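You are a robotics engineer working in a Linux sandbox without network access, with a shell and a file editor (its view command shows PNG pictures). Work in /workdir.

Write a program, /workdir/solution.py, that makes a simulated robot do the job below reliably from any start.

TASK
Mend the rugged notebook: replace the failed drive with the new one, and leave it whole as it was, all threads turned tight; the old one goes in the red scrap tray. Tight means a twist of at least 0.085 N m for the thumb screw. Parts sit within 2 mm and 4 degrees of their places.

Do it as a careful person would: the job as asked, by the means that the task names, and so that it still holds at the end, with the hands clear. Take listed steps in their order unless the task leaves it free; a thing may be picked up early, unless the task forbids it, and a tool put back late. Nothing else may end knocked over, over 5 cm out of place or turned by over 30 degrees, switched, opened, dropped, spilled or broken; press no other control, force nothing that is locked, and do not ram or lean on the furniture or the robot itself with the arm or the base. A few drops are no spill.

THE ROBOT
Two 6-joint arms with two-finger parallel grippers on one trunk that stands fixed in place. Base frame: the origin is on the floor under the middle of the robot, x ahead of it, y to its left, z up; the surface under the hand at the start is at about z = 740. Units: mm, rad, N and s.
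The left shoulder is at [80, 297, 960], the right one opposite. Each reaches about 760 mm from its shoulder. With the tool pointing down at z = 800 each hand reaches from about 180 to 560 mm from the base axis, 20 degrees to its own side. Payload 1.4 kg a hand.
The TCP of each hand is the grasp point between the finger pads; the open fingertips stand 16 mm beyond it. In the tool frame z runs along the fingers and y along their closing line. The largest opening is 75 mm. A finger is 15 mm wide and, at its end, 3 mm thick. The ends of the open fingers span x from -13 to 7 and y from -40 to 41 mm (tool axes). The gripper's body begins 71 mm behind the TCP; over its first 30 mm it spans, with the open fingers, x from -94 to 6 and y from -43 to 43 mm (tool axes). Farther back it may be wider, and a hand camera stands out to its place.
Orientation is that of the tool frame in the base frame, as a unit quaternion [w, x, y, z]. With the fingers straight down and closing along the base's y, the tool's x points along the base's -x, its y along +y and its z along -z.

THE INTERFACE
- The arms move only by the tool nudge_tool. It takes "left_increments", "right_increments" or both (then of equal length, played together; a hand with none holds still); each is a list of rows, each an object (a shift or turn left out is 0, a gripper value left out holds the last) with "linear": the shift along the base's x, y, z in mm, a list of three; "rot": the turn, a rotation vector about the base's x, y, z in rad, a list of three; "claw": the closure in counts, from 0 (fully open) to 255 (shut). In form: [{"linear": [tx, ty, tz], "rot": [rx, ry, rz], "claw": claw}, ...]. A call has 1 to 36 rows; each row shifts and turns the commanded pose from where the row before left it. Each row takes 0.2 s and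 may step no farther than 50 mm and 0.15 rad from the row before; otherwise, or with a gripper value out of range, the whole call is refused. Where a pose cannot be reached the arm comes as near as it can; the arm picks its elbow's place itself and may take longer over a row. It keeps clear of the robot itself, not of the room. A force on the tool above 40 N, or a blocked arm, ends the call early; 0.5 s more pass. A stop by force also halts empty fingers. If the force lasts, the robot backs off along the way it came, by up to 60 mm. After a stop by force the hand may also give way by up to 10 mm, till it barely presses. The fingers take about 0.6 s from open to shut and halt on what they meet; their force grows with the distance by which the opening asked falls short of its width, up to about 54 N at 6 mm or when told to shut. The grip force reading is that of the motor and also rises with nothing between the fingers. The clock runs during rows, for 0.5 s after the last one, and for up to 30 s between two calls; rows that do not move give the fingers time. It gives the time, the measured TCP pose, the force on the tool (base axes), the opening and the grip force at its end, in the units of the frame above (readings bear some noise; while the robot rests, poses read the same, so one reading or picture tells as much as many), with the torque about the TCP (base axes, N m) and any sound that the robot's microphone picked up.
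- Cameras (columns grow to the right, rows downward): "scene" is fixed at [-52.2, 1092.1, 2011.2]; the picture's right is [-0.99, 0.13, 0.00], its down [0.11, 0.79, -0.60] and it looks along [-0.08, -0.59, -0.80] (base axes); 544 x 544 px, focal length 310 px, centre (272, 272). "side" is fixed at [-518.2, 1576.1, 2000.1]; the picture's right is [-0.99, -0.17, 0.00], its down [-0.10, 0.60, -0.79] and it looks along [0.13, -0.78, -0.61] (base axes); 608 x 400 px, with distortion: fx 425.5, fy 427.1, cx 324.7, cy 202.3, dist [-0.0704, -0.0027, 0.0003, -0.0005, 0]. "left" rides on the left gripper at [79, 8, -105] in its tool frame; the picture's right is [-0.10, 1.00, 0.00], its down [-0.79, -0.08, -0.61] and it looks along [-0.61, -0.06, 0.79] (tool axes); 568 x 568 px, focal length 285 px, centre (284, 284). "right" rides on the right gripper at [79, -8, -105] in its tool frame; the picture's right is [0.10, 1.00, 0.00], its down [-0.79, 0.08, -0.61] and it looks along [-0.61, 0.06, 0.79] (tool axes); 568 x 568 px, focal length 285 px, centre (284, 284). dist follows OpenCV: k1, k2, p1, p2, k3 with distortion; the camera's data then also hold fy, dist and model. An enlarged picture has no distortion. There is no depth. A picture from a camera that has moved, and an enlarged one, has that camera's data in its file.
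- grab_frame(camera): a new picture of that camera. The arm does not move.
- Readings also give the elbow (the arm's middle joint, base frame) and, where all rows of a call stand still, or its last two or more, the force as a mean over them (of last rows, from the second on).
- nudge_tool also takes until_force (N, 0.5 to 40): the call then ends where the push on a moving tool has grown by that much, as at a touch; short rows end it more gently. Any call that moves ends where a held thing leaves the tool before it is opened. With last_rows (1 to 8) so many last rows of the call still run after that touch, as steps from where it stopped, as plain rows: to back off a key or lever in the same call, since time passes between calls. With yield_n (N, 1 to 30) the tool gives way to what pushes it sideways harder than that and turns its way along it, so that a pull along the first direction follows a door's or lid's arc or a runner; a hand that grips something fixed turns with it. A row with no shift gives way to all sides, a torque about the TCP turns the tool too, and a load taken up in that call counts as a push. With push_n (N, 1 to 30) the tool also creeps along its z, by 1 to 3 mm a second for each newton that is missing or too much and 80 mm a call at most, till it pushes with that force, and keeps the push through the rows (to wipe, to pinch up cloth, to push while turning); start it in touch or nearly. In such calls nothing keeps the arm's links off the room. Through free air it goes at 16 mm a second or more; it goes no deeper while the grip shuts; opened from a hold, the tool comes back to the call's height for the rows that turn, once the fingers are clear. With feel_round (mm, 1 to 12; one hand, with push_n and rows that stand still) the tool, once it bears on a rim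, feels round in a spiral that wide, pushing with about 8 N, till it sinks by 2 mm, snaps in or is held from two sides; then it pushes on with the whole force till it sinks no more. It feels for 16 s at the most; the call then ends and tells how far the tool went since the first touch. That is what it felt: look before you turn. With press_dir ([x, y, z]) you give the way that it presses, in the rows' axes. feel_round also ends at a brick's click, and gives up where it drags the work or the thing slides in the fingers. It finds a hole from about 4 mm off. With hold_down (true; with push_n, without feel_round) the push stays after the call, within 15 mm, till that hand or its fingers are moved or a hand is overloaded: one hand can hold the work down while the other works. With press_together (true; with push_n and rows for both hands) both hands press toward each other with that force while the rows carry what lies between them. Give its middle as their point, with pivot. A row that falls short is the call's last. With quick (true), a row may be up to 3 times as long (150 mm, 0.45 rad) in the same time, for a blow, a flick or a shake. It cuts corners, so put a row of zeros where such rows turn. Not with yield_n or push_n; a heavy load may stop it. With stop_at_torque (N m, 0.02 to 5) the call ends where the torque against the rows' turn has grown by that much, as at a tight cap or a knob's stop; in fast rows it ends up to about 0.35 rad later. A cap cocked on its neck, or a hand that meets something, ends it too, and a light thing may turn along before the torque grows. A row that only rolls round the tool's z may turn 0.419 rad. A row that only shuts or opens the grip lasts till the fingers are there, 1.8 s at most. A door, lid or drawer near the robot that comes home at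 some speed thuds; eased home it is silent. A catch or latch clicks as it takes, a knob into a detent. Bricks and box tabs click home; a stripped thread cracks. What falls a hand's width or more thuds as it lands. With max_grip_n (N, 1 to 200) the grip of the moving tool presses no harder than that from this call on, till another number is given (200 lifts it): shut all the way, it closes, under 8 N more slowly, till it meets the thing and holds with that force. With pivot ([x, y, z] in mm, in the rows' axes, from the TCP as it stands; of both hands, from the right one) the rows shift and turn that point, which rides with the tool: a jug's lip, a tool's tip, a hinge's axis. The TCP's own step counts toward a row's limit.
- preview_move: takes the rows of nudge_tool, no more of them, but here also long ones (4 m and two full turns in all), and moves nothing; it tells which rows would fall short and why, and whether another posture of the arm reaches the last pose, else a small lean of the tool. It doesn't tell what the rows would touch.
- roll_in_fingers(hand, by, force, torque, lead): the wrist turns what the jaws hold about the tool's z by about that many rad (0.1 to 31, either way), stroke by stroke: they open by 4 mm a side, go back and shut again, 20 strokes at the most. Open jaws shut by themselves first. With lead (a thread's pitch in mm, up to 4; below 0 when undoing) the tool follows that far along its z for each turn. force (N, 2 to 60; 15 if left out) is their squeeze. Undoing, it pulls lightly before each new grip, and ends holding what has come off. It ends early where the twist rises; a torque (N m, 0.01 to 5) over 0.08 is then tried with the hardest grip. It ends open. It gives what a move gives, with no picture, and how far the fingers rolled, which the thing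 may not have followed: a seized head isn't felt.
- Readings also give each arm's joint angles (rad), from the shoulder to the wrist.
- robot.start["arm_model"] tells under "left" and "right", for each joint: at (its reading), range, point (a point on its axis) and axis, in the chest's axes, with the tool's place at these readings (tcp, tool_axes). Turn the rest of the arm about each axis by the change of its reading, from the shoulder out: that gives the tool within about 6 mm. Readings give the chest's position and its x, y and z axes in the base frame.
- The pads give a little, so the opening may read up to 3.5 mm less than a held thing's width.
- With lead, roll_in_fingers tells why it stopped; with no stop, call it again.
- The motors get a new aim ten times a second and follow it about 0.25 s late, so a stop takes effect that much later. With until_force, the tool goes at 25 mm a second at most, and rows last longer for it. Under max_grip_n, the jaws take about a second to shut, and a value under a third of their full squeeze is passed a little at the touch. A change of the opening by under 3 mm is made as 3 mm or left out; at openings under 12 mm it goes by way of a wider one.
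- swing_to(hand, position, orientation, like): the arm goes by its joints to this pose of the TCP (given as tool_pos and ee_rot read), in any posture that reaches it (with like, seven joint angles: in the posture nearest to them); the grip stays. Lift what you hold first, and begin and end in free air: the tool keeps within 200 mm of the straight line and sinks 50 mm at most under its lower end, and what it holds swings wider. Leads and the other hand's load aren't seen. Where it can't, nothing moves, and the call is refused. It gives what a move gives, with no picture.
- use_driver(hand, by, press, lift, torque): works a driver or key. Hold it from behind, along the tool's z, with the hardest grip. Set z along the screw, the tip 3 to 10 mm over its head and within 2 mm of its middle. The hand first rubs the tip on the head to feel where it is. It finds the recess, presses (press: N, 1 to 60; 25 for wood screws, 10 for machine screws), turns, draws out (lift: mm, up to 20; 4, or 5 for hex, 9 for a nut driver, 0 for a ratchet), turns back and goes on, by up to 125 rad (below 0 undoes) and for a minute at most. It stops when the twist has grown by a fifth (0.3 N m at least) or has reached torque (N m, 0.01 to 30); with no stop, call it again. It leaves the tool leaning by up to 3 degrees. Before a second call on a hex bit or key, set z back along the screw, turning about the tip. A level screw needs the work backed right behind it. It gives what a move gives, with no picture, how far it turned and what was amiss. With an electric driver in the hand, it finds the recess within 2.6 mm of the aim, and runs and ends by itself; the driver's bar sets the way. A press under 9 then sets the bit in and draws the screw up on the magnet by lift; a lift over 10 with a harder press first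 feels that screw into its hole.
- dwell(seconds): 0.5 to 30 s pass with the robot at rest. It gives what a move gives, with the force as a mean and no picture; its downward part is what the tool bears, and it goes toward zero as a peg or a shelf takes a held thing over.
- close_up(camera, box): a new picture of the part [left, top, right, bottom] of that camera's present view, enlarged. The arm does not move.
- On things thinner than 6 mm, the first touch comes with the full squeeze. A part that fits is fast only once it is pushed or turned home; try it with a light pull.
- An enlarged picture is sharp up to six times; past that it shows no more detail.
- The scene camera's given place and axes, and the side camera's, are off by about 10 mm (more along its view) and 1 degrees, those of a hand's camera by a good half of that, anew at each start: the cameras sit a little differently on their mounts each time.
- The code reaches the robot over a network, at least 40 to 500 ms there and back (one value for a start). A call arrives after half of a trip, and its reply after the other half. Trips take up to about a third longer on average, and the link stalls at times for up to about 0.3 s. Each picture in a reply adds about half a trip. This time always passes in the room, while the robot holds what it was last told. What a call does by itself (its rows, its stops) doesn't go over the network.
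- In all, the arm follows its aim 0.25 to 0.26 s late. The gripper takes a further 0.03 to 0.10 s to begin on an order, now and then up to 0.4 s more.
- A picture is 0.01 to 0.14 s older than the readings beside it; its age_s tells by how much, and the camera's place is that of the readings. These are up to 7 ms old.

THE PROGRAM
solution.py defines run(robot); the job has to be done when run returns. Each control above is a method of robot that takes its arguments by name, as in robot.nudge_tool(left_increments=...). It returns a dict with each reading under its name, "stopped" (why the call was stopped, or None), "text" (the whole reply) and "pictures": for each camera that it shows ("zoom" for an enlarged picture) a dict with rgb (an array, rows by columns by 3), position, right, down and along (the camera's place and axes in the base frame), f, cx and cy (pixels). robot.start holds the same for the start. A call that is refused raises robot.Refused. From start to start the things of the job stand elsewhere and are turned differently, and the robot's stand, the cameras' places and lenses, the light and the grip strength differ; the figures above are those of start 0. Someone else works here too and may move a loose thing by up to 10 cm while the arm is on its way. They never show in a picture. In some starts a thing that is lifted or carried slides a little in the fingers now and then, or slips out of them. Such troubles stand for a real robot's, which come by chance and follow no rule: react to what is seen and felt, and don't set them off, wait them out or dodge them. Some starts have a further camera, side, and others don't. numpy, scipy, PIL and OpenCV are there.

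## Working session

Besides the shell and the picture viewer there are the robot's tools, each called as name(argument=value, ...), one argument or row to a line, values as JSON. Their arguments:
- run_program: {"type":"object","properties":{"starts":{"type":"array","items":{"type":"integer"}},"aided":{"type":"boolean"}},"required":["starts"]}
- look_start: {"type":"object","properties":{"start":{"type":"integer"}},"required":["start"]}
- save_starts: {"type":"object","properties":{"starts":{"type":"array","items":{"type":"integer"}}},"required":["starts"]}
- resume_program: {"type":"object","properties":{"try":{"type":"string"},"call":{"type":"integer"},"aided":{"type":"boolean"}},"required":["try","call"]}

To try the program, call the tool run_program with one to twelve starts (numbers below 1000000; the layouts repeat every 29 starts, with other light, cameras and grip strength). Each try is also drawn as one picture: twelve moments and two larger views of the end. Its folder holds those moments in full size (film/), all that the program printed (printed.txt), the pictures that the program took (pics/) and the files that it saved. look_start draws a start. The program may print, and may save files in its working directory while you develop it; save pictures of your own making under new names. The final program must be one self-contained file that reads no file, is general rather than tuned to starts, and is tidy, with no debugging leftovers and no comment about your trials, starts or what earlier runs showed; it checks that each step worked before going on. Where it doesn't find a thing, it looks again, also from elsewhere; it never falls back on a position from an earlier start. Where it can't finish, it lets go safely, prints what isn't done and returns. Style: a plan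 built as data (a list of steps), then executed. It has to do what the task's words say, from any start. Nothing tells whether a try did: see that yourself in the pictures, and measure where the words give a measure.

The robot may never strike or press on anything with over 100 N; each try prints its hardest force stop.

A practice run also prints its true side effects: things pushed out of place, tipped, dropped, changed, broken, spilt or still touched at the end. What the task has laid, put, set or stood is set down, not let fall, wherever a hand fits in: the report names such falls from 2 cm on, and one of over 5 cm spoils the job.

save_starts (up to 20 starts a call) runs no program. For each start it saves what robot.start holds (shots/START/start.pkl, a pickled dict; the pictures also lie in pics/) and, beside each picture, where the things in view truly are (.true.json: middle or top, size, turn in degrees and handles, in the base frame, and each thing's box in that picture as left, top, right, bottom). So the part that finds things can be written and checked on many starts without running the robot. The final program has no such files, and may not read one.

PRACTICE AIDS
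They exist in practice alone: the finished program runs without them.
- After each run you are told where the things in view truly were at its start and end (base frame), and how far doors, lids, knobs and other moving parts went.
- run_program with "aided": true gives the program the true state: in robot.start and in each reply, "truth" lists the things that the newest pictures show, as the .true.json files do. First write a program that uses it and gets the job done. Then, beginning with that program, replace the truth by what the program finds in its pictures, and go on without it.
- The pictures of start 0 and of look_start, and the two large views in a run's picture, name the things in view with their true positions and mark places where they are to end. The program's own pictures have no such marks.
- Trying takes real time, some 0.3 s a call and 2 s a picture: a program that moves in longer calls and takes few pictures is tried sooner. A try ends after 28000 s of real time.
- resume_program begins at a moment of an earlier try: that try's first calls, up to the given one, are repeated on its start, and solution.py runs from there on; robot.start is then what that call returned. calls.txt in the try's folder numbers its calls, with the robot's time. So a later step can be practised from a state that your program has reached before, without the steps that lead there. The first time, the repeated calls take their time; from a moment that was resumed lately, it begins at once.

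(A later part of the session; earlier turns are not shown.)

```bash
cd /workdir && cat src/hand.py src/vision.py
```

```text
# ---------------------------------------------------------------- an arm with soft joints, and where its tool truly is

JOINTS = [0, 1, 3, 4, 5, 6]
STIFFNESS = np.array([80e3, 80e3, 80e3, 10e3, 10e3, 10e3])      # N mm a rad
FRICTION = np.array([5.5, 13, 11, 7, 5, 7]) * 1e-3              # rad by which a joint trails its aim
TREMOR = np.repeat([0.7, 0.0025], 3)                            # by how much the tool lands elsewhere each time
BACKLASH = np.array([2.9, 0.4, 0.4, 0.4, 1.0, 1.0]) * 1e-3      # rad by which a link trails its motor
COARSE = np.array([True, True, True, False, False, False])      # joints that can't make fine steps
ERROR_SPREAD = np.r_[5, 5, 5, np.full(6, 0.02), np.full(3, 3.0), 0.03, 0.03, 0.05]
ERROR_DRIFT = np.r_[np.full(3, 0.3), np.full(6, 0.001), np.full(3, 0.3), np.full(3, 0.002)]
OPEN = 75.0
TRUNK = 186.0, 862.0        # the hand has to stay so far ahead, or else so high, to be clear of the robot's body
HULL = np.array([*product((6, -94), (43, -43), (-71, -101)), *product((66, 92), (20, -20), (-92, -118))])


class Trouble(Exception):
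    """A step can't be done."""


def require(fact, complaint):
    if not fact:
        raise Trouble(complaint)


class Hand:
    """One arm. Its poses are the true ones, which an error model, fed by the pictures, gets from the readings."""

    def __init__(self, robot, name):
        start, model = robot.start, robot.start["arm_model"][name]
        chest = np.array(start["chest position"])
        self.robot, self.name, self.side = robot, name, 1 if name == "left" else -1
        self.zero, self.limits = np.array(model["at"])[JOINTS], np.array(model["range"])[JOINTS]
        self.limits = np.clip(self.limits + [0.03, -0.03], [[-9], [-9], [0.48], [-9], [-9], [-9]], 9)
        self.points, axes = np.array(model["point"])[JOINTS] + chest, np.array(model["axis"])[JOINTS]
        self.axes = axes / norm(axes, axis=1, keepdims=True)
        self.home = pose(model["tcp"] + chest, Rotation.from_matrix(np.array(model["tool_axes"]).T).as_rotvec())
        self.error, self.wander = np.zeros(15), ERROR_SPREAD ** 2
        self.friction, self.weight = FRICTION, 0.0
        self.lag_doubt = np.diag(np.r_[8 * TREMOR, 0.3 * FRICTION, 0] ** 2)     # of the aim, the friction and the weight
        self.play, self.other, self.heard = np.zeros(6), None, ""
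        self.motors = np.array(start[name + "_joint angles"])[JOINTS]
        self.read(start)
        self.aim = self.read_pose
        self.mount = inv(self.read_pose) @ camera_pose(start["pictures"][name])

    # -- kinematics

    def nominal(self, q):
        """The tool's pose at these joint angles by the arm's model, and how it changes with them."""
        T, axes, points = np.eye(4), np.empty((6, 3)), np.empty((6, 3))
        for k, angle in enumerate(q - self.zero):
            axes[k], points[k] = T[:3, :3] @ self.axes[k], apply(T, self.points[k])
            joint = pose(turn=self.axes[k] * angle)
            joint[:3, 3] = self.points[k] - joint[:3, :3] @ self.points[k]
            T = T @ joint
        T = T @ self.home
        return T, np.r_[np.cross(axes, T[:3, 3] - points).T, axes.T]

    def true(self, q):
        T, J = self.nominal(q + self.error[3:9])
        return stepped(pose(self.error[:3]) @ T, self.error[9:]), J

    @property
    def links(self):
        return self.motors + self.play

    @property
    def pose(self):
        return self.true(self.links)[0]

    def bearing(self, T):
        return np.arctan2(*(T[1::-1, 3] - self.points[0, 1::-1]))

    def solve(self, T, q=None):
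        """The joint angles that come nearest to pose T, and by how much (mm) they miss it."""
        if q is None:
            bearing = self.bearing(T)
            roll = (np.arctan2(-T[0, 1], T[1, 1]) - bearing + np.pi) % (2 * np.pi) - np.pi
            q = np.array([-bearing, 0.6, 1.5, 0.6, np.pi / 2, roll])
        weights = np.array([1, 1, 1, 200, 200, 200])
        for _ in range(40):
            now, J = self.true(q)
            miss, J = gap(T, now) * weights, J * weights[:, None]
            free = np.ones(6, bool)
            for _ in range(2):
                step = np.linalg.solve((J * free).T @ (J * free) + 25 * np.eye(6), (J * free).T @ miss)
                free &= np.clip(q + step, *self.limits.T) != q
            before, q = q, np.clip(q + step * min(1, 0.3 / (np.abs(step).max() + 1e-12)), *self.limits.T)
            if np.abs(q - before).max() < 3e-5:
                break
        return q, norm(miss)

    def sway(self):
        """How the tool's pose, in its own axes, follows the error."""
        T, J = self.true(self.links)
        return np.hstack([np.kron(np.eye(2), T[:3, :3].T) @ np.hstack([np.eye(6, 3), J]), np.eye(6)])

    # -- moving

    def read(self, reply):
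        w, x, y, z = reply[self.name + "_ee_rot"]
        self.read_pose = pose(reply[self.name + "_tool_pos"], Rotation.from_quat([x, y, z, w]).as_rotvec())
        q = np.array(reply[self.name + "_joint angles"])[JOINTS]
        T, J = self.nominal(q)
        q = q + J[:3].T @ np.linalg.solve(J[:3] @ J[:3].T + 1e4 * np.eye(3), gap(self.read_pose, T)[:3])
        travel = q - self.motors
        self.motors, self.play = q, np.clip(self.play - travel, -BACKLASH, BACKLASH)
        self.wander = self.wander + ERROR_DRIFT ** 2 * min(0.05 + 2 * np.abs(travel).max(), 1)
        spread = FRICTION ** 2 * min(np.abs(travel[:3]).max(), 1)
        self.lag_doubt[:12, :12] += block_diag(np.diag(0.3 * TREMOR) ** 2 + 0.03 * J * spread @ J.T, np.diag(0.005 * spread))
        self.opening = reply[self.name + "_opening"]
        self.force = np.array(reply.get(self.name + "_mean force", reply[self.name + "_contact_force"]))
        self.torque = np.array(reply[self.name + "_torque"])

    def drive(self, path, pushes=None, opening=None, still=0, **options):
        """Sets the jaws, then plays joint angles, one set a row, led by what friction and the downward pushes take."""
        rows, aims, way, last = [], [self.aim], np.zeros(6), self.links
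        if opening is not None:
            rows, aims = [{"claw": int(np.clip(255 * (1 - opening / OPEN), 0, 255))}] * 2, aims * 3
        for k, q in enumerate(path):
            moving = np.abs(q - last) > 1e-3
            way, last = np.where(moving, np.sign(q - last), way), np.where(moving, q, last)
            motors = q + np.where(way, way * BACKLASH, -self.play)
            push = np.broadcast_to(0 if pushes is None else pushes, len(path))[k] - self.weight
            lead = way * self.friction - push * self.nominal(q)[1][2] / STIFFNESS
            step = gap(self.nominal(motors + lead)[0], aims[-1])
            count = int(max(norm(step[:3]) / 48, norm(step[3:]) / 0.145) / (3 if options.get("quick") else 1)) + 1
            rows += [{"linear": list(step[:3] / count), "rot": list(step[3:] / count)}] * count
            aims += [moved(aims[-1], step * (n + 1) / count) for n in range(count)]
        rows += [{"linear": [0, 0, 0]}] * still
        aims += aims[-1:] * still
        for first in range(0, len(rows), 36):
            reply = self.robot.nudge_tool(**{self.name + "_increments": rows[first:first + 36]}, **options)
            self.read(reply)
            self.aim, self.heard = aims[first:first + 37][-1], self.heard + reply.get("heard", "")
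            if reply["stopped"] or "hand out of reach" in reply["text"]:
                for hand in (self, self.other):
                    hand.read(reply)
                    hand.aim = hand.read_pose
                    hand.lag_doubt[:6, :6] += np.diag(10 * TREMOR) ** 2
                raise Trouble(reply["stopped"] or f"the {self.name} hand has fallen short")
        if pushes is None and way.any():
            self.adapt(motors - self.motors, way)

    def adapt(self, shortfall, way):
        """Learns from a move through free air where the arm's aim is, and how friction and weight make it trail that."""
        J, moving = self.nominal(self.motors)[1], way != 0
        slopes, shortfall = np.c_[-inv(J), np.diag(way), J[2] / STIFFNESS][moving], shortfall[moving]
        spread = slopes @ self.lag_doubt @ slopes.T + slopes[:, :6] * TREMOR ** 2 @ slopes[:, :6].T
        spread += np.diag(0.15 * FRICTION[moving]) ** 2
        SHORT.append((Spy.n, self.name, shortfall @ inv(spread) @ shortfall, way, J[:, moving] @ shortfall, self.friction, self.weight))
        if shortfall @ inv(spread) @ shortfall > 80:
            note("blocked", shortfall * 1e3)
            self.lag_doubt[:6, :6] += np.diag(8 * TREMOR) ** 2
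            return
        gain = self.lag_doubt @ slopes.T @ inv(spread)
        step, self.lag_doubt = gain @ shortfall, self.lag_doubt - gain @ spread @ gain.T
        self.aim, self.weight = moved(self.aim, step[:6]), self.weight + step[12]
        self.friction = np.clip(self.friction + step[6:12], 0.5 * FRICTION, 2 * FRICTION)

    def track(self, poses):
        path = [self.links]
        for T in poses:
            path.append(self.solve(T, path[-1])[0])
        return path[1:]

    def line(self, T, speed, start=None):
        """Joint angles along the straight way to pose T, at about this speed (mm a second)."""
        start = self.pose if start is None else start
        step = gap(T, start)
        count = int(np.ceil(max(norm(step[:3]), 250 * norm(step[3:])) / (0.2 * speed))) + 1
        return self.track(moved(start, step * share) for share in eased(count))

    def travel(self, *poses, speed=120, opening=None):
        """Goes through free air from pose to pose: straight with the TCP, and turning the way that the wrist can."""
        path = [self.links]
        for T in poses:
            begin, (end, miss) = path[-1], self.solve(T)
            require(miss < 8, f"the {self.name} hand doesn't reach that far")
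            start, goal = self.true(begin)[0][:3, 3], T[:3, 3]
            for share in eased(int(max(norm(goal - start), 200 * np.abs(end - begin).max()) / (0.2 * speed)) + 3):
                q = begin + share * (end - begin)
                between = self.true(q)[0]
                between[:3, 3] = start + share * (goal - start)
                between[0, 3] += max(intrusion(between), 0)
                path.append(self.solve(between, q)[0])
        self.drive(path[1:], opening=opening, still=2)

    def settle(self, T, within=0.7, span=30.0, point=(0, 0, 0), tries=6):
        """Corrects in free air till a point of the tool, and a level thing of this span round it, are at pose T."""
        weights = np.array([1, 1, 0.25, 0.15 * span + 10, 0.15 * span + 10, span])
        for attempt in range(tries + 1):
            now, J = self.true(self.links)
            miss = gap(T @ pose(point), now @ pose(point)) * weights
            if norm(miss) < within or attempt == tries:
                return norm(miss)
            J[:3] += np.cross(J[3:].T, now[:3, :3] @ point).T
            J = J * weights[:, None]
            step = np.linalg.solve(J.T @ J + np.diag(np.where(COARSE, 1e9, 400)), J.T @ miss)
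            if norm(miss - J @ step) > 0.7 * within:
                step = np.linalg.solve(J.T @ J + 400 * np.eye(6), J.T @ miss)
            self.drive([self.links + step], still=2)

    def press(self, T, force, speed=20, opening=None, start=0):
        """Goes straight to pose T, where it is to meet something, and bears down on that: from one force to another."""
        path = self.line(T, speed, max(self.pose, raised(T, 2), key=lambda begin: begin[2, 3]))
        forces = np.linspace(start, force, int(abs(force - start) / 3) + 2)[1:]
        self.drive(path + path[-1:] * len(forces), [start] * len(path) + list(forces), opening, still=2)

    def wiggle(self, T, force, radius):
        """Feels for a hole round pose T, in a spiral, bearing down all the while."""
        angles = np.linspace(0, 5 * np.pi, 26)[1:]
        spiral = [moved(T, radius * min(angle / 12 + 0.2, 1) * np.array([np.cos(angle), np.sin(angle)])) for angle in angles]
        self.drive(self.track([*spiral, T]), force, still=2)

    def expect_load(self, doubt):
        """Forgets the weight that the hand has borne, and allows for one of about so many N."""
        self.weight, self.lag_doubt = 0.0, block_diag(self.lag_doubt[:12, :12], doubt ** 2)

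    def jaws(self, opening, grip=200):
        self.drive([], opening=opening, still=1, max_grip_n=grip)

    def reaches(self, T):
        """Whether pose T is in reach with some to spare, and the hand and its camera are clear of the trunk there."""
        if intrusion(T) > 0:
            return False
        q, miss = self.solve(T)
        return miss < 0.3 and q[2] > 0.58


def intrusion(T):
    """By how many mm a hand at pose T is too near to the robot's body."""
    x, _, z = apply(T, HULL).T
    return (TRUNK[0] - x - np.clip(4 * (z - TRUNK[1]), 0, 70)).max()


def camera_pose(picture):
    axes = np.array([picture["right"], picture["down"], picture["along"]]).T
    return pose(picture["position"], Rotation.from_matrix(axes).as_rotvec())
# ---------------------------------------------------------------- seeing: models of boxes fitted to a picture's edges

SIDE_SHADE = 0.6    # how light a side is beside a top
EDGE_RISE = 0.09    # the least relative rise that counts as an edge
PIXEL_DOUBT = 2.0


class View:
    """A picture of a hand camera: its lens, its pixels, and what the gripper hides."""

    def __init__(self, picture):
        self.f, self.centre = picture["f"], np.array([picture["cx"], picture["cy"]]) - 0.5
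        self.rgb = cv2.GaussianBlur(np.asarray(picture["rgb"], np.float32), (0, 0), 0.7)
        self.size = np.array(self.rgb.shape[1::-1])
        self.hidden = np.zeros(self.rgb.shape[:2], np.uint8)

    def pixels(self, points):
        return points[..., :2] / np.maximum(points[..., 2:], 1) * self.f + self.centre

    def rays(self, pixels):
        return np.concatenate([(pixels - self.centre) / self.f, np.ones_like(pixels[..., :1])], -1)

    @cached_property
    def slope(self):
        """Which way each colour rises at each pixel; about as long at faint edges as at strong ones."""
        smooth = np.log(cv2.GaussianBlur(self.rgb, (0, 0), 1.3) + 12)
        slope = np.stack([cv2.Sobel(smooth, cv2.CV_32F, 1, 0), cv2.Sobel(smooth, cv2.CV_32F, 0, 1)], -1) / 8
        slope[self.hidden > 0], slope[[0, -1]], slope[:, [0, -1]] = 0, 0, 0
        return slope / (np.sqrt((slope ** 2).sum((2, 3), keepdims=True)) + 0.045)

    def hide(self, points, margin=4):
        hull = cv2.convexHull(np.clip(self.pixels(points), -5000, 5000).astype(np.int32))
        cv2.fillConvexPoly(self.hidden, hull, 1)
        cv2.polylines(self.hidden, [hull], True, 1, 2 * margin)

    def shows(self, pixels, margin=4):
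        inside = ((pixels > margin) & (pixels < self.size - 1 - margin)).all(-1)
        at = np.clip(pixels, 0, self.size - 1).astype(int)
        return inside & (self.hidden[at[..., 1], at[..., 0]] == 0)

    def colours(self, pixels):
        at = [pixels[..., 1], pixels[..., 0]]
        return np.stack([map_coordinates(self.rgb[..., k], at, order=1, mode="nearest") for k in range(3)], -1)


def cast(rays, scene):
    """Depth and colour of what each ray from the camera meets first. scene: pairs of solids and their pose."""
    depth, colour = np.full(len(rays), 1e5), np.full((len(rays), 3), np.nan)
    for solids, T in scene:
        origin, ways = -T[:3, 3] @ T[:3, :3], T[:3, :3].T @ rays.T + 1e-9
        for solid in solids:
            a, b = (solid[0:6:2] - origin)[:, None] / ways, (solid[1:6:2] - origin)[:, None] / ways
            enter, leave = np.minimum(a, b), np.maximum(a, b)
            if solid[9] == ROUND:
                off, square = origin[:2] - (solid[0:4:2] + solid[1:4:2]) / 2, (ways[:2] ** 2).sum(0)
                nearest = -off @ ways[:2] / square
                half = np.sqrt(np.maximum(nearest ** 2 - (off @ off - (solid[1] - solid[0]) ** 2 / 4) / square, 0))
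                enter[:2], leave[:2] = nearest - half, nearest + half
            near = enter.max(0)
            hit = np.flatnonzero((near < leave.min(0)) & (near > 0) & (near < depth))
            depth[hit] = near[hit]
            colour[hit] = solid[6:9] * np.where(enter[2, hit] == near[hit], 1, SIDE_SHADE)[:, None]
    return depth, colour


def edge_points(solids, spacing=3.0):
    """Rows of points along the solids' sharp edges: the place, the edge's direction and the solid's number."""
    rows = []
    for number, solid in enumerate(solids):
        span, lines = solid[:6].reshape(3, 2), []
        if solid[9] == ROUND:
            radius = (solid[1] - solid[0]) / 2
            angles = np.linspace(0, 2 * np.pi, int(12 * radius / spacing), endpoint=False)
            out = np.c_[np.cos(angles), np.sin(angles), 0 * angles]
            lines = [np.c_[[*span[:2].mean(1), z] + radius * out, np.cross((0, 0, 1), out)] for z in span[2]]
        for axis in range(3 * int(solid[9] == SHARP)):
            (low, high), one, two = span[axis], (axis + 1) % 3, (axis + 2) % 3
            count = max(int((high - low) / spacing), 2)
            for u, v in product(span[one], span[two]) if high - low >= 3 else ():
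                lines.append(np.zeros((count, 6)))
                lines[-1][:, [one, two, 3 + axis]] = u, v, 1
                lines[-1][:, axis] = np.linspace(low, high, 2 * count + 1)[1::2]
        rows += [np.c_[line, np.full(len(line), number)] for line in lines if np.ptp(span[2]) > 0.6 or line[0, 2] == span[2, 1]]
    return np.concatenate(rows + [np.empty((0, 7))])


def flanks(solids, T):
    """Rows like those of edge_points, along the outlines that round solids at pose T show to the camera."""
    rows = [np.empty((0, 7))]
    for number in np.flatnonzero((solids[:, 9] == ROUND) & (solids[:, 5] - solids[:, 4] > 3)):
        span = solids[number, :6].reshape(3, 2)
        middle, radius = span[:2].mean(1), np.ptp(span[0]) / 2
        x, y = inv(T)[:2, 3] - middle
        for angle in np.arctan2(y, x) + np.multiply(SIDES, np.arccos(min(radius / np.hypot(x, y), 1))):
            place = middle + radius * np.array([np.cos(angle), np.sin(angle)])
            rows.append([(*place, z, 0, 0, 1, number) for z in np.linspace(*span[2], 13)[1::2]])
    return np.concatenate(rows)


class Edges:
    """The edge points of a thing that a picture should show, with the change of colour across each."""

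    def __init__(self, view, rows, T, scene):
        self.view, self.points, self.ways, self.owners = view, rows[:, :3], rows[:, 3:6], rows[:, 6]
        at = apply(T, self.points)
        self.keep((at[:, 2] > 20) & view.shows(view.pixels(at)))
        at, pixels, across = self.project(T)
        offsets = np.array([-2.0, -0.1, 0.1, 2.0])[:, None, None]
        depth, colour = cast(view.rays(pixels + offsets * across).reshape(-1, 3), scene)
        depth, colour = depth.reshape(4, -1), np.log(colour.reshape(4, -1, 3))
        near, far = colour[2] - colour[1], colour[3] - colour[0]
        contrast = norm(near, axis=1)
        keep = (np.abs(depth[1:3].min(0) - at[:, 2]) < 1.2) & (contrast > 0.4) & (norm(far - near, axis=1) < 0.6 * contrast)
        self.change, self.weights = near[keep] / contrast[keep, None], np.minimum(contrast[keep] / 1.4, 1)
        self.keep(keep)

    def keep(self, which):
        self.points, self.ways, self.owners = self.points[which], self.ways[which], self.owners[which]

    def project(self, T):
        """The points in the camera's frame, their pixels, and the directions across their edges."""
        at = apply(T, self.points)
        pixels = self.view.pixels(at)
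        along = self.view.pixels(at + self.ways @ T[:3, :3].T * 0.1) - pixels
        return at, pixels, along[:, ::-1] * [1, -1] / (norm(along, axis=1, keepdims=True) + 1e-9)

    def misses(self, T, reach):
        """How many pixels each point lies off the picture's edge (nan: none), and how a step of T would change that."""
        at, pixels, across = self.project(T)
        steps = np.arange(-reach - 1.5, reach + 1.51, 0.5)
        spots, along = pixels[:, None] + steps[:, None] * across[:, None], across[:, None, ::-1] * [1, -1]
        profile = sum(self.view.colours(spots + k * along) for k in (-1.5, 0, 1.5)) / 3
        rise = ((profile[:, 3:] - profile[:, :-3]) / (profile.mean(1, keepdims=True) + 12) * self.change[:, None]).sum(2)
        steps = (steps[3:] - 0.75)[1:-1]
        before, peak, after = rise[:, :-2], rise[:, 1:-1], rise[:, 2:]
        merit = np.where((peak >= before) & (peak > after) & (peak > EDGE_RISE),
                         np.minimum(peak, 0.5) * np.exp(-0.5 * (steps / reach) ** 2), 0)
        best = np.arange(len(pixels)), merit.argmax(1)
        fraction = 0.25 * (before[best] - after[best]) / np.minimum(before[best] + after[best] - 2 * peak[best], -1e-9)
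        miss = np.where((merit[best] > 0) & self.view.shows(pixels, 2), steps[best[1]] + fraction, np.nan)
        return miss, self.slopes(T)

    def slopes(self, T):
        at, _, across = self.project(T)
        pull = np.c_[across, -(across * at[:, :2]).sum(1) / at[:, 2]] * self.view.f / at[:, 2:] @ T[:3, :3]
        return np.hstack([pull, np.cross(self.points, pull)])

    def search(self, T, doubt):
        """The step of pose T, within its doubt, at which the edges meet those of the picture best."""
        some = slice(None, None, max(len(self.points) // 200, 1))
        wanted = self.change[some, :, None] * self.project(T)[2][some, None, :]
        chance, root = np.random.default_rng(0), np.linalg.cholesky(doubt + 1e-10 * np.eye(6))
        best = np.zeros((1, 6))
        for width, kept in ((1.2, 20), (0.5, 10), (0.25, 5), (0.1, 1)):
            tried = np.r_[best, best[chance.integers(len(best), size=1200)] + width * chance.normal(size=(1200, 6))]
            steps = tried @ root.T
            points = self.points[some] @ Rotation.from_rotvec(steps[:, 3:]).as_matrix().transpose(0, 2, 1) + steps[:, None, :3]
            at = np.clip(np.round(self.view.pixels(apply(T, points))), 0, self.view.size - 1).astype(int)
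            score = (np.maximum((self.view.slope[at[..., 1], at[..., 0]] * wanted).sum((2, 3)), 0) ** 2).mean(1)
            best = tried[np.argsort(0.001 * (tried ** 2).sum(1) - score)[:kept]]
        return root @ best[0]


def hues(rgb):
    """Colours on a scale of ratios, on which their hue counts for more than their brightness."""
    logs = np.log(rgb + 20)
    return 3 * logs - 2 * logs.mean(-1, keepdims=True)


def match(view, camera, boxes, plane, within):
    """Likely poses (score, pose) of a thing that stands on a plane, near its origin, in a picture from this camera pose."""
    cell = np.clip(np.ptp(boxes[:, :4]) / 45, 0.7, 5)
    radius = int(np.abs(boxes[:, :4]).max() * 1.3 / cell) + 3
    span = 2 * int(within / cell) + 1
    cells = cell * (np.arange(span + 2 * radius) - span // 2 - radius)
    points = apply(inv(camera) @ plane, np.dstack([*np.meshgrid(cells, cells), np.full((len(cells),) * 2, np.median(boxes[:, 5]))]))
    pixels = view.pixels(points)
    seen = view.shows(pixels, 1) & (points[..., 2] > 20)
    picture = hues(cv2.remap(view.rgb, pixels.astype(np.float32), None, cv2.INTER_LINEAR))
    sketch, inside = np.full((2 * radius + 1, 2 * radius + 1, 3), MAT, np.float32), np.zeros((2 * radius + 1,) * 2, np.float32)
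    for box in boxes[np.argsort(boxes[:, 5], kind="stable")]:
        x0, x1, y0, y1 = np.round(box[:4] / cell + radius + 0.5).astype(int)
        sketch[y0:y1, x0:x1], inside[y0:y1, x0:x1] = box[6:9], 1
    sketch, inside = hues(cv2.GaussianBlur(sketch, (0, 0), 0.8)), cv2.dilate(inside, np.ones((5, 5)))
    layers = [seen.astype(np.float32), *(picture[..., k] * seen for k in range(3)), (picture ** 2).sum(2) * seen]
    size = (fft.next_fast_len(len(cells)),) * 2
    spectra, found = [fft.rfft2(layer, size) for layer in layers], []
    for yaw in np.radians(np.arange(-180, 180, 6)):
        turn = cv2.getRotationMatrix2D((radius, radius), -np.degrees(yaw), 1)
        mask, shape = (cv2.warpAffine(image, turn, inside.shape, borderMode=cv2.BORDER_REPLICATE) for image in (inside, sketch))
        kernels = [np.conj(fft.rfft2(kernel, size)) for kernel in
                   (mask, *(shape[..., k] * mask for k in range(3)), (shape ** 2).sum(2) * mask)]

        def total(*pairs):
            return fft.irfft2(sum(spectra[a] * kernels[b] for a, b in pairs), size)[:span, :span]

        count = np.maximum(total((0, 0)), 1)
        ours, theirs = (np.array([total(pair[::way]) for pair in ((1, 0), (2, 0), (3, 0))]) for way in (1, -1))
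        shared = total((1, 1), (2, 2), (3, 3)) - (ours * theirs).sum(0) / count
        spreads = (total((4, 0)) - (ours ** 2).sum(0) / count) + (total((0, 4)) - (theirs ** 2).sum(0) / count)
        score = 2 * shared / (spreads + 0.02 * mask.sum()) * np.minimum(count / mask.sum() / 0.7, 1)
        row, column = np.unravel_index(score.argmax(), score.shape)
        found.append((score.max(), plane @ placed(cells[column + radius], cells[row + radius], 0, yaw)))
    distinct = []
    for score, guess in sorted(found, key=lambda pair: -pair[0]):
        if all(norm(gap(guess, other) * [1, 1, 1, 1, 1, 60]) > 25 for _, other in distinct):
            distinct.append((score, guess))
    return distinct[:4]


def fingertips(view):
    """The pixels of the two fingertips, which stand dark before a light ground; none if they don't."""
    grey = cv2.GaussianBlur(view.rgb.mean(2), (0, 0), 1.0)
    dark, light = np.percentile(grey[int(0.6 * len(grey)):], 15), np.percentile(grey[len(grey) // 3:len(grey) // 2], 70)
    count, labels, stats, _ = cv2.connectedComponentsWithStats((grey < (dark + light) / 2).astype(np.uint8))
    rooted = [k for k in range(1, count) if stats[k, 1] + stats[k, 3] == len(grey) and stats[k, 4] > 2000]
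    fingers = np.isin(labels, rooted)
    tops = np.where(fingers.any(0), fingers.argmax(0), len(grey))
    tips = []
    for _ in range(2):
        column = tops.argmin()
        row, reach = tops[column], int(view.f / 16)
        if not 8 < row < 0.7 * len(grey):
            return []
        left = max(column - reach // 3, 0)
        patch = grey[row - 4:row + 5, left:column + reach // 3]
        cover = np.clip((np.median(patch[0]) - patch) / (np.median(patch[0]) - patch.min()), 0, 1)
        cover[cover < 0.15] = 0
        tips.append([left + cover.sum(0) @ np.arange(cover.shape[1]) / cover.sum(), row + 4.5 - np.sort(cover.sum(0))[-3:].mean()])
        tops[max(column - 2 * reach, 0):column + 2 * reach] = len(grey)
    return np.array(sorted(tips))
```

```bash
cd /workdir && cat model.tpl src/world.py
```

```text
# ---------------------------------------------------------------- the things, as boxes

BENCH = 740.0
MAT, ALLOY, DARK, BLACK = (70, 107, 140), (125, 130, 138), (58, 60, 60), (40, 42, 43)
WHITE, CREAM, YELLOW, WOOD, RED = (200, 200, 198), (212, 202, 158), (215, 185, 45), (180, 130, 80), (165, 45, 42)
STEEL, BEIGE, BRASS, COPPER = (175, 175, 175), (150, 138, 125), (180, 145, 75), (185, 105, 62)
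BOARD, GREEN, BLUE = (56, 78, 105), (52, 108, 64), (58, 108, 180)
SOFT, SHARP, ROUND = 0, 1, 2
SIDES = (1, -1)
HOLES = {"left screw": 40, "right screw": 0, "inner screw": -40}      # where along the block each screw waits


def box(x, y, z, colour, edges=SHARP):
    """A number for x or y stands for plus and minus it; one for z for a flat label."""
    x, y = (span if np.ndim(span) else (-span, span) for span in (x, y))
    return [*sorted(x), *sorted(y), *(z if np.ndim(z) else (z, z + 0.002)), *colour, edges]


def disc(x, y, radius, z, colour):
    return box((x - radius, x + radius), (y - radius, y + radius), z, colour, ROUND)


def frame(inner, outer, z, colour):
    """Four walls between two rectangles, each given by its half sides."""
    return [wall for s in SIDES for wall in (box(outer[0], (s * inner[1], s * outer[1]), z, colour),
                                             box((s * inner[0], s * outer[0]), inner[1], z, colour))]


def corners(inner, outer, begin, z, colour):
    """Four angles between two rectangles."""
    return [wall for a, b in product(SIDES, SIDES) for wall in (
        box((a * begin[0], a * outer[0]), (b * inner[1], b * outer[1]), z, colour),
        box((a * inner[0], a * outer[0]), (b * begin[1], b * inner[1]), z, colour))]


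def shifted(boxes, offset):
    return np.array(boxes, float) + np.r_[np.repeat(offset, 2), np.zeros(4)]


def drive(body, label):
    return [box($dw=34.1, ($dy0=-48.6, $dys=46), (0, $dh=9.6), body), box($dw, ($dys, $dy1=50), (0, $dh), YELLOW),
            box($dtw=2.6, $dtl=11, ($dh, $dth=20.4), BLUE), box(($dlx0=8, $dlx1=26.2), ($dly0=-37, $dly1=33.1), $dh, label),
            box(($dwx0=-28.5, $dwx1=-5.3), ($dly0, $dly1), $dh, WHITE)]


SHAPES = {name: np.array(boxes, float) for name, boxes in {
    "bench": [box(2000, 2000, (-20, 0), MAT, SOFT)],
    "notebook": [
        *shifted(frame(($rx=62.5, $ry=119.5), (66, 130), (6, $rim=46), ALLOY), ($cx=26, 0, 0)),
        *(box($nx=107, (s * 130, s * $ny=145), (6, $rim), ALLOY) for s in SIDES),
        *(box(x, 130, (6, $rim), ALLOY) for x in ((92, $nx), ($bx1=-45.1, -39.7), (-$nx, $bx0=-100))),
        *(box(($bx0, $bx1), (s * $by=107.1, s * 130), (6, $rim), ALLOY) for s in SIDES),
        box(($bx0, $bx1), $by, (6, $bz=27.3), DARK), box(($jx0=90.7, $jx1=104.4), ($jy0=37, $jy1=83.5), $rim, CREAM),
        *(box((a * 90.5, a * 109.5), (b * 128.5, b * 147.5), (6, 56), BLACK, SOFT) for a, b in product(SIDES, SIDES)),
        *(box((x - 8, x + 8), (s * 145, s * 145.01), (26, 34), BLACK) for x in (-40, -10, 25, 55) for s in SIDES),
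        box((107, 330), (-170, 250), (0, 7), ALLOY, SOFT), box(121, 159, (0, 6), BLACK, SOFT),
        *(box((a * 80, a * 121), (b * 118, b * 160), (6, 14), WOOD, SOFT) for a, b in product(SIDES, SIDES)),
        *shifted(frame(($lx=57.5, $ly=114.1), ($rx, $ry), (6, $lz=43.1), BLACK), ($cx, 0, 0)),
        box((-32, 84), ($py=-4.5, 115), (6, $pz=21.6), BOARD), box((-32, 84), (-115, $py), (6, $pz), ALLOY),
        box(($gx0=47.3, $gx1=79.6), ($gy0=7.2, $gy1=76), ($gz=25.6 - 1, $gz), GREEN), box(($hx0=57.7, $hx1=68.8), ($hy0=16.3, $hy1=69.9), $gz, WHITE),
        box(($kx0=14.3, $kx1=36.1), ($ky0=35.9, $ky1=62), ($pz, $kz=16), COPPER), box((23, 31), (38, 110), (24, 28), COPPER, SOFT),
        box(($fx0=-28.1, $fx1=18.2), ($fy0=64.8, $fy1=111), ($pz, $fz=31.6), ALLOY), disc($fx=-5, $fy=87.9, $fr=20.8, $fz, DARK),
        *(disc($sx=76, s * $sy=88, $pr=5.9, ($pz, $lz), BRASS) for s in SIDES), disc($cx, $iy=8, $pr, ($pz, $iz=30.7), BRASS),
        *shifted([*corners(($qx0=36.6, $qy0=50.9), ($qx1=38.4, $qy1=53.6), ($qx2=21, $qy2=37.5), ($pz, $qz=27.3), BLACK),
                  box($qx2, ($qy0, $qy1), ($pz, $qzy=26.1), YELLOW)], ($cx, $dy=-60, 0))],
    "cover": [
        box($cw=61.2, $cl=118, (0, $ch=3.6), DARK), box(($clx0=-37.4, $clx1=-15.1), ($cly0=-99.8, $cly1=-43.8), $ch, WHITE),
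        box($hw=5.8, $hl=31.6, ($ch, $hh=12.1), BLACK),
        *(box((-49.5, -13.5), (y, y + 2), $ch, (32, 33, 34)) for y in np.arange(62, 94, 4.5)),
        *(disc(50, s * $sy, $wr=9, $ch, BEIGE) for s in SIDES)],
    "battery": [
        box($bw=26, $bl=104.8, (0, $bhs=26.2), DARK), box($bwt=23.2, $blt=102.2, ($bhs, $bh=28.4), DARK),
        box($blw=7.1, $bll=60, $bh, YELLOW),
        *(box(($bw, $btx=46), (s * $bty0=36.1, s * $bty1=53.9), ($btz0=18.3, $btz1=22), DARK) for s in SIDES)],
    "caddy": [
        *(box((s * $aw0=26.8, s * $aw=38.5), ($ay0=-49.1, $ay1=49.1), (11, $ah=12.2), ALLOY) for s in SIDES),
        *(box($aw0, y, (11, $ah), ALLOY) for y in (($ay0, $awy0=-29.8), ($awy1=37.9, $ay1))),
        *(box((s * 36.5, s * $aw), $ask=37.5, (0, 11), ALLOY) for s in SIDES),
        *(box((s * $as0=29, s * $as1=36.9), $asl=45.9, $ah, DARK) for s in SIDES),
        box($atw=8.1, ($ay1, $aty=77), (11, $ah), ALLOY), box($abw=10.9, ($aby0=-41.9, $aby1=-36.9), ($ah, $abh=21), BLUE)],
    "old drive": drive(DARK, RED),
    "new drive": drive((160, 165, 172), GREEN),
    "tray": [*frame(($tx0=52.7, $ty0=72.2), ($tx1=55.3, $ty1=74.4), (0, $tz=20.4), RED), box(52, 72, (0, 4), RED, SOFT)],
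    "block": [box($kx=20, $ky=60, (0, $kz=16), WOOD)],
    **{name: [disc(0, 0, $sr=6.9, (0, $sh=8.1), STEEL), disc(0, 0, $sq=2, (-$sl=8, 0), STEEL)] for name in HOLES},
}.items()}
SEATS = {"cover": placed($cx, 0, 43), "battery": placed($bx=-72.1, 0, 28), "caddy": placed($cx, $dy, 21),
         "old drive": placed($cx, $dy, 21), "new drive": placed($cx, $dy, 21), "inner screw": placed($cx, $iy, 21 + $ah),
         "left screw": placed($sx, $sy, 43 + $ch), "right screw": placed($sx, -$sy, 43 + $ch)}


def gripper(opening):
    """The corners of the convex pieces of the gripper, in the tool's frame."""
    tip = [(x, y, z) for x, wide, z in ((7, 3.5, 17), (-7, 3.5, 17), (7, 8, -15), (-34, 8, -15)) for y in (0, wide)]
    root = tip[4:] + [(7, 0, -70), (-80, 0, -70), (7, 38, -66), (7, 38, -72)]
    fingers = [(np.array(piece) + [0, opening / 2, 0]) * [1, side, 1] for piece in (tip, root) for side in SIDES]
    return fingers + [np.array(list(product((7, -94), (55, -55), (-65, -130))), float)]
# ---------------------------------------------------------------- what is known of the hands and the things

FLAT = np.array([1, 1, 0, 0, 0, 1])
CELL = 4.0      # mm from point to point of the map of the bench
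MET = 0.4       # the least share of a thing's edges that a picture has to bear out
SEATED = (0.8, 0.8, 0.3, 0.003, 0.003, 0.008)       # the spread of a part's pose in its seat
BASES = ("notebook", "tray", "block")

Site = namedtuple("Site", "base at")


class Part:
    def __init__(self, name, boxes, slot):
        self.name, self.boxes, self.rows, self.slot = name, boxes, edge_points(boxes), slot
        self.at = None                          # its pose: in the tool's frame while a hand holds it
        self.hand, self.base = None, None       # what holds it, or what it rests on
        self.origin, self.goal = None, None     # the sites that it is being taken from and to
        self.body = boxes[boxes[:, 1] < 150] if name == "notebook" else boxes
        self.corners = np.array(list(product(*((self.body[:, k].min(), self.body[:, k + 1].max()) for k in (0, 2)), [0])))

    @property
    def pose(self):
        return self.hand.pose @ self.at if self.hand else self.at

    def covers(self, points, margin=0):
        local = apply(inv(self.at), points)
        return ((local > self.corners[0] - margin) & (local < self.corners[-1] + margin))[..., :2].all(-1)

    def nears(self, points):
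        """Whether any of these points is too low over it, or too near beside it."""
        local = apply(inv(self.at), points)[:, None]
        return ((local > self.boxes[:, 0:6:2] - [18, 18, 99]) & (local < self.boxes[:, 1:6:2] + [18, 18, 9])).all(-1).any()


class World:
    """The hands' errors and the things' poses, with one joint doubt (covariance) that each picture narrows."""

    def __init__(self, robot):
        self.robot = robot
        self.hands = self.left, self.right = Hand(robot, "left"), Hand(robot, "right")
        self.left.other, self.right.other = self.right, self.left
        self.slots = {hand: slice(15 * k, 15 * k + 15) for k, hand in enumerate(self.hands)}
        self.parts = {name: Part(name, boxes, slice(30 + 6 * k, 36 + 6 * k)) for k, (name, boxes) in enumerate(SHAPES.items())}
        self.size = 30 + 6 * len(SHAPES)
        self.doubt = np.zeros((self.size, self.size))
        self.bench, self.notebook = self.parts["bench"], self.parts["notebook"]
        self.bench.at = placed(0, 0, BENCH)

    def own(self, part):
        return np.eye(self.size)[part.slot]

    def riding(self, hand, T):
        """How a frame at pose T in the tool's follows the errors."""
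        return carried(T) @ hand.sway() @ np.eye(self.size)[self.slots[hand]]

    def relative(self, part, hand):
        """A thing's pose in the tool's frame, and how that follows the errors."""
        if part.hand:
            return part.at, self.own(part)
        T = inv(hand.pose) @ part.at
        return T, self.own(part) - self.riding(hand, T)

    def age(self):
        for hand, slot in self.slots.items():
            self.doubt[slot, slot] += np.diag(hand.wander)
            hand.wander = np.zeros(15)

    def define(self, part, T, follows, spread, holder):
        """Gives a thing a new pose, whose error follows the others' and has a spread of its own."""
        self.age()
        change = np.eye(self.size)
        change[part.slot] = follows
        self.doubt = change @ self.doubt @ change.T
        self.doubt[part.slot, part.slot] += np.diag(np.square(spread))
        part.at, part.hand, part.base = (T, holder, None) if holder in self.hands else (T, None, holder)

    def seat(self, part, site, spread=SEATED):
        """Takes a thing to be at a site."""
        self.define(part, site.base.at @ site.at, carried(site.at) @ self.own(site.base), spread, site.base)

    def attach(self, part, hand):
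        part.origin = Site(part.base, inv(part.base.at) @ part.at)
        self.define(part, *self.relative(part, hand), (1.0, 1.0, 1.0, 0.015, 0.015, 0.015), hand)

    def rest(self, part, base, height):
        """A held thing now rests on another."""
        T = inv(base.at) @ part.pose
        T = placed(*T[:2, 3], height, yaw_of(T))
        follows = np.where(FLAT[:, None], self.own(part) + self.riding(part.hand, part.at), carried(T) @ self.own(base))
        self.define(part, base.at @ T, follows, (1.5, 1.5, 0.3, 0.003, 0.003, 0.02), base)

    def suppose(self, part, T, hand, askew):
        """Puts a thing at pose T, as this hand's picture suggests: known beside the hand, not by itself."""
        base = next((other for other in map(self.parts.get, BASES) if other.base and other.covers(T[:3, 3])
                     and other is not part and T[2, 3] > other.at[2, 3] + 2), self.bench)
        follows = self.riding(hand, inv(hand.pose) @ T) * (1 if askew else FLAT[:, None])
        self.define(part, T, follows, (5, 5, 8, 0.12, 0.12, 0.06) if askew else (4, 4, 0.2, 0.002, 0.002, 0.05), base)

    def loosen(self, part, shift):
        """Allows for a thing, with all that rests on it, to have moved by about so many mm."""
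        follows = np.zeros((self.size, 6))
        for other in self.parts.values():
            if other.at is not None and part in (other, other.base):
                follows[other.slot] = carried(inv(part.at) @ other.at)
        spread = shift * np.repeat([1, 1 / np.abs(part.corners).max()], 3) * (1 if part.hand else 0.1 + 0.9 * FLAT)
        self.doubt = self.doubt + follows * spread ** 2 @ follows.T

    def shift(self, step):
        for hand, slot in self.slots.items():
            hand.error = hand.error + step[slot]
        for part in self.parts.values():
            if part.at is not None:
                part.at = stepped(part.at, step[part.slot])

    def snapshot(self):
        self.age()
        return (self.doubt.copy(), [hand.error for hand in self.hands],
                [(part.at, part.hand, part.base) for part in self.parts.values()])

    def restore(self, snapshot):
        self.doubt = snapshot[0].copy()
        for hand, error in zip(self.hands, snapshot[1]):
            hand.error = error
        for part, state in zip(self.parts.values(), snapshot[2]):
            part.at, part.hand, part.base = state

    # -- pictures

    def view(self, hand):
        view = View(self.robot.grab_frame(camera=hand.name)["pictures"][hand.name])
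        for piece in gripper(hand.opening):
            view.hide(apply(inv(hand.mount), piece), 4)
        for piece in gripper(hand.other.opening):
            piece = apply(inv(hand.pose @ hand.mount) @ hand.other.pose, piece)
            if piece[:, 2].min() > 10:
                view.hide(piece, 12)
        return view

    def outline(self, hand, view, without=()):
        """The edges that this hand's picture should show, thing by thing."""
        poses = {part: inv(hand.pose @ hand.mount) @ part.pose for part in self.parts.values() if part.at is not None}
        scene = [(part.boxes, T) for part, T in poses.items()]
        edges = {part: Edges(view, np.r_[part.rows, flanks(part.boxes, T)], T, scene) for part, T in poses.items()
                 if part not in without and part.hand is not hand.other}
        return {part: these for part, these in edges.items() if len(these.points) >= 12}

    def fit(self, hand, view, without=()):
        """Fits hand and things to the picture; gives for each thing in view the share of its edges that are met."""
        self.age()
        total, unsure, camera = np.zeros(self.size), self.doubt, inv(hand.mount)
        for part, edges in sorted(self.outline(hand, view, without).items(), key=lambda pair: -len(pair[1].points)):
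            T, follows = self.relative(part, hand)
            slopes, doubt = edges.slopes(camera @ T), follows @ unsure @ follows.T
            if np.sqrt((slopes @ doubt * slopes).sum(1).mean()) > 2:
                step = edges.search(camera @ T, doubt)
                knowledge = follows.T @ slopes.T @ slopes / len(slopes) * 10
                unsure = np.linalg.solve(np.eye(self.size) + unsure @ knowledge @ follows, unsure)
                self.shift(unsure @ knowledge @ step)
                total += unsure @ knowledge @ step
        for reaches in ((5, 4, 3), (2, 2)):
            outline = self.outline(hand, view, without)
            if not outline:
                return {}
            for reach in reaches:
                misses, own_slopes, slopes = [], [], []
                for part, edges in outline.items():
                    T, follows = self.relative(part, hand)
                    miss, slope = edges.misses(camera @ T, reach)
                    misses.append(miss)
                    own_slopes.append(slope)
                    slopes.append(slope @ follows)
                found = np.isfinite(np.concatenate(misses))
                miss, slope, step = np.concatenate(misses)[found], np.concatenate(slopes)[found], np.zeros(self.size)
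                for width in (reach, reach / 2, reach / 4):
                    weighted = slope.T / (1 + ((miss - slope @ step) / max(width, 0.5)) ** 2) ** 2 / PIXEL_DOUBT ** 2
                    doubt = np.linalg.solve(np.eye(self.size) + self.doubt @ weighted @ slope, self.doubt)
                    step = doubt @ weighted @ (miss + slope @ total) - total
                self.shift(step)
                total += step
        self.doubt = (doubt + doubt.T) / 2
        return {part: share_met(np.abs(miss - slope @ step) < 1.2, own[:, :2], outline[part].weights)
                for part, miss, slope, own in zip(outline, misses, slopes, own_slopes)}

    def look(self, hand, *needed):
        """Narrows the doubt by a new picture; gives those of the needed things that aren't where they should be."""
        view = self.view(hand)
        for part in self.parts.values():
            if part.hand is hand:
                self.loosen(part, 0.5)
        before = self.snapshot()
        met = self.fit(hand, view)
        note("look", met)
        astray = [part for part in met if met[part] < MET and (part in needed or part.hand)]
        if astray:
            self.restore(before)
            for part in astray:
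                self.loosen(part, 4)
            loosened = self.snapshot()
            again = self.fit(hand, view)
            note("  loosened", again)
            if all(again.get(part, 0) > MET + 0.1 for part in astray):
                met, before = again, loosened
        astray = [part for part in met if met[part] < MET]
        if astray:
            self.restore(before)
            met = self.fit(hand, view, astray)
            note("  without", met)
        return [part for part in needed if met.get(part, 0) < MET]

    def spot(self, part, hand, place, within, levels, poses=()):
        """Looks for a thing near a place: level at one of these heights, or else askew; tells whether it is there."""
        view, before, best = self.view(hand), self.snapshot(), (MET + 0.15, None)
        riders = {other: inv(part.at) @ other.at for other in self.parts.values() if other.base is part}
        sketch = np.vstack([part.body, *(shifted(other.boxes, T[:3, 3]) for other, T in riders.items())])
        guesses = [(1, T) for T in poses]
        for level in levels:
            guesses += match(view, hand.pose @ hand.mount, sketch, placed(*place[:2], level), within)
        for score, T in guesses:
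            self.suppose(part, T, hand, len(levels) > 1)
            for other, on in riders.items():
                self.seat(other, Site(part, on))
            met = self.fit(hand, view)
            note("guess", part.name, score, T[:3, 3], yaw_of(T), met, gap(part.at, T) * DEG)
            best = max(best, (min(met.get(part, 0), 2 * score), self.snapshot()), key=lambda pair: pair[0])
            self.restore(before)
        self.restore(best[1] or before)
        return best[1] is not None

    def bare(self, hand, view):
        """A grid of points on the bench, square with the notebook, and which of them this picture shows as bare mat."""
        cells = np.arange(-600.0, 600.0, CELL)
        points = apply(self.notebook.at, np.dstack([*np.meshgrid(cells, cells), np.zeros((len(cells),) * 2)]))
        at = apply(inv(hand.pose @ hand.mount), points)
        colours = np.log(view.colours(view.pixels(at)) + 8)
        bare = view.shows(view.pixels(at)) & (at[..., 2] > 20) & (colours[..., 2] - colours[..., 0] > 0.22)
        for part in self.parts.values():
            if part.base is not None:
                bare &= ~part.covers(points)
        return points, bare.astype(np.uint8)


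def share_met(met, slopes, weights):
    """The share of a thing's edge points that are met, among those that tell of the direction that fits worst."""
    slopes = slopes * weights[:, None] / (norm(slopes, axis=1, keepdims=True) + 0.3)
    overall = 6 * np.average(met, weights=weights ** 2) * np.eye(2)
    shares = np.linalg.solve(slopes.T @ slopes + 6 * np.eye(2), slopes.T * met @ slopes + overall)
    return np.linalg.eigvals(shares).real.min()
```

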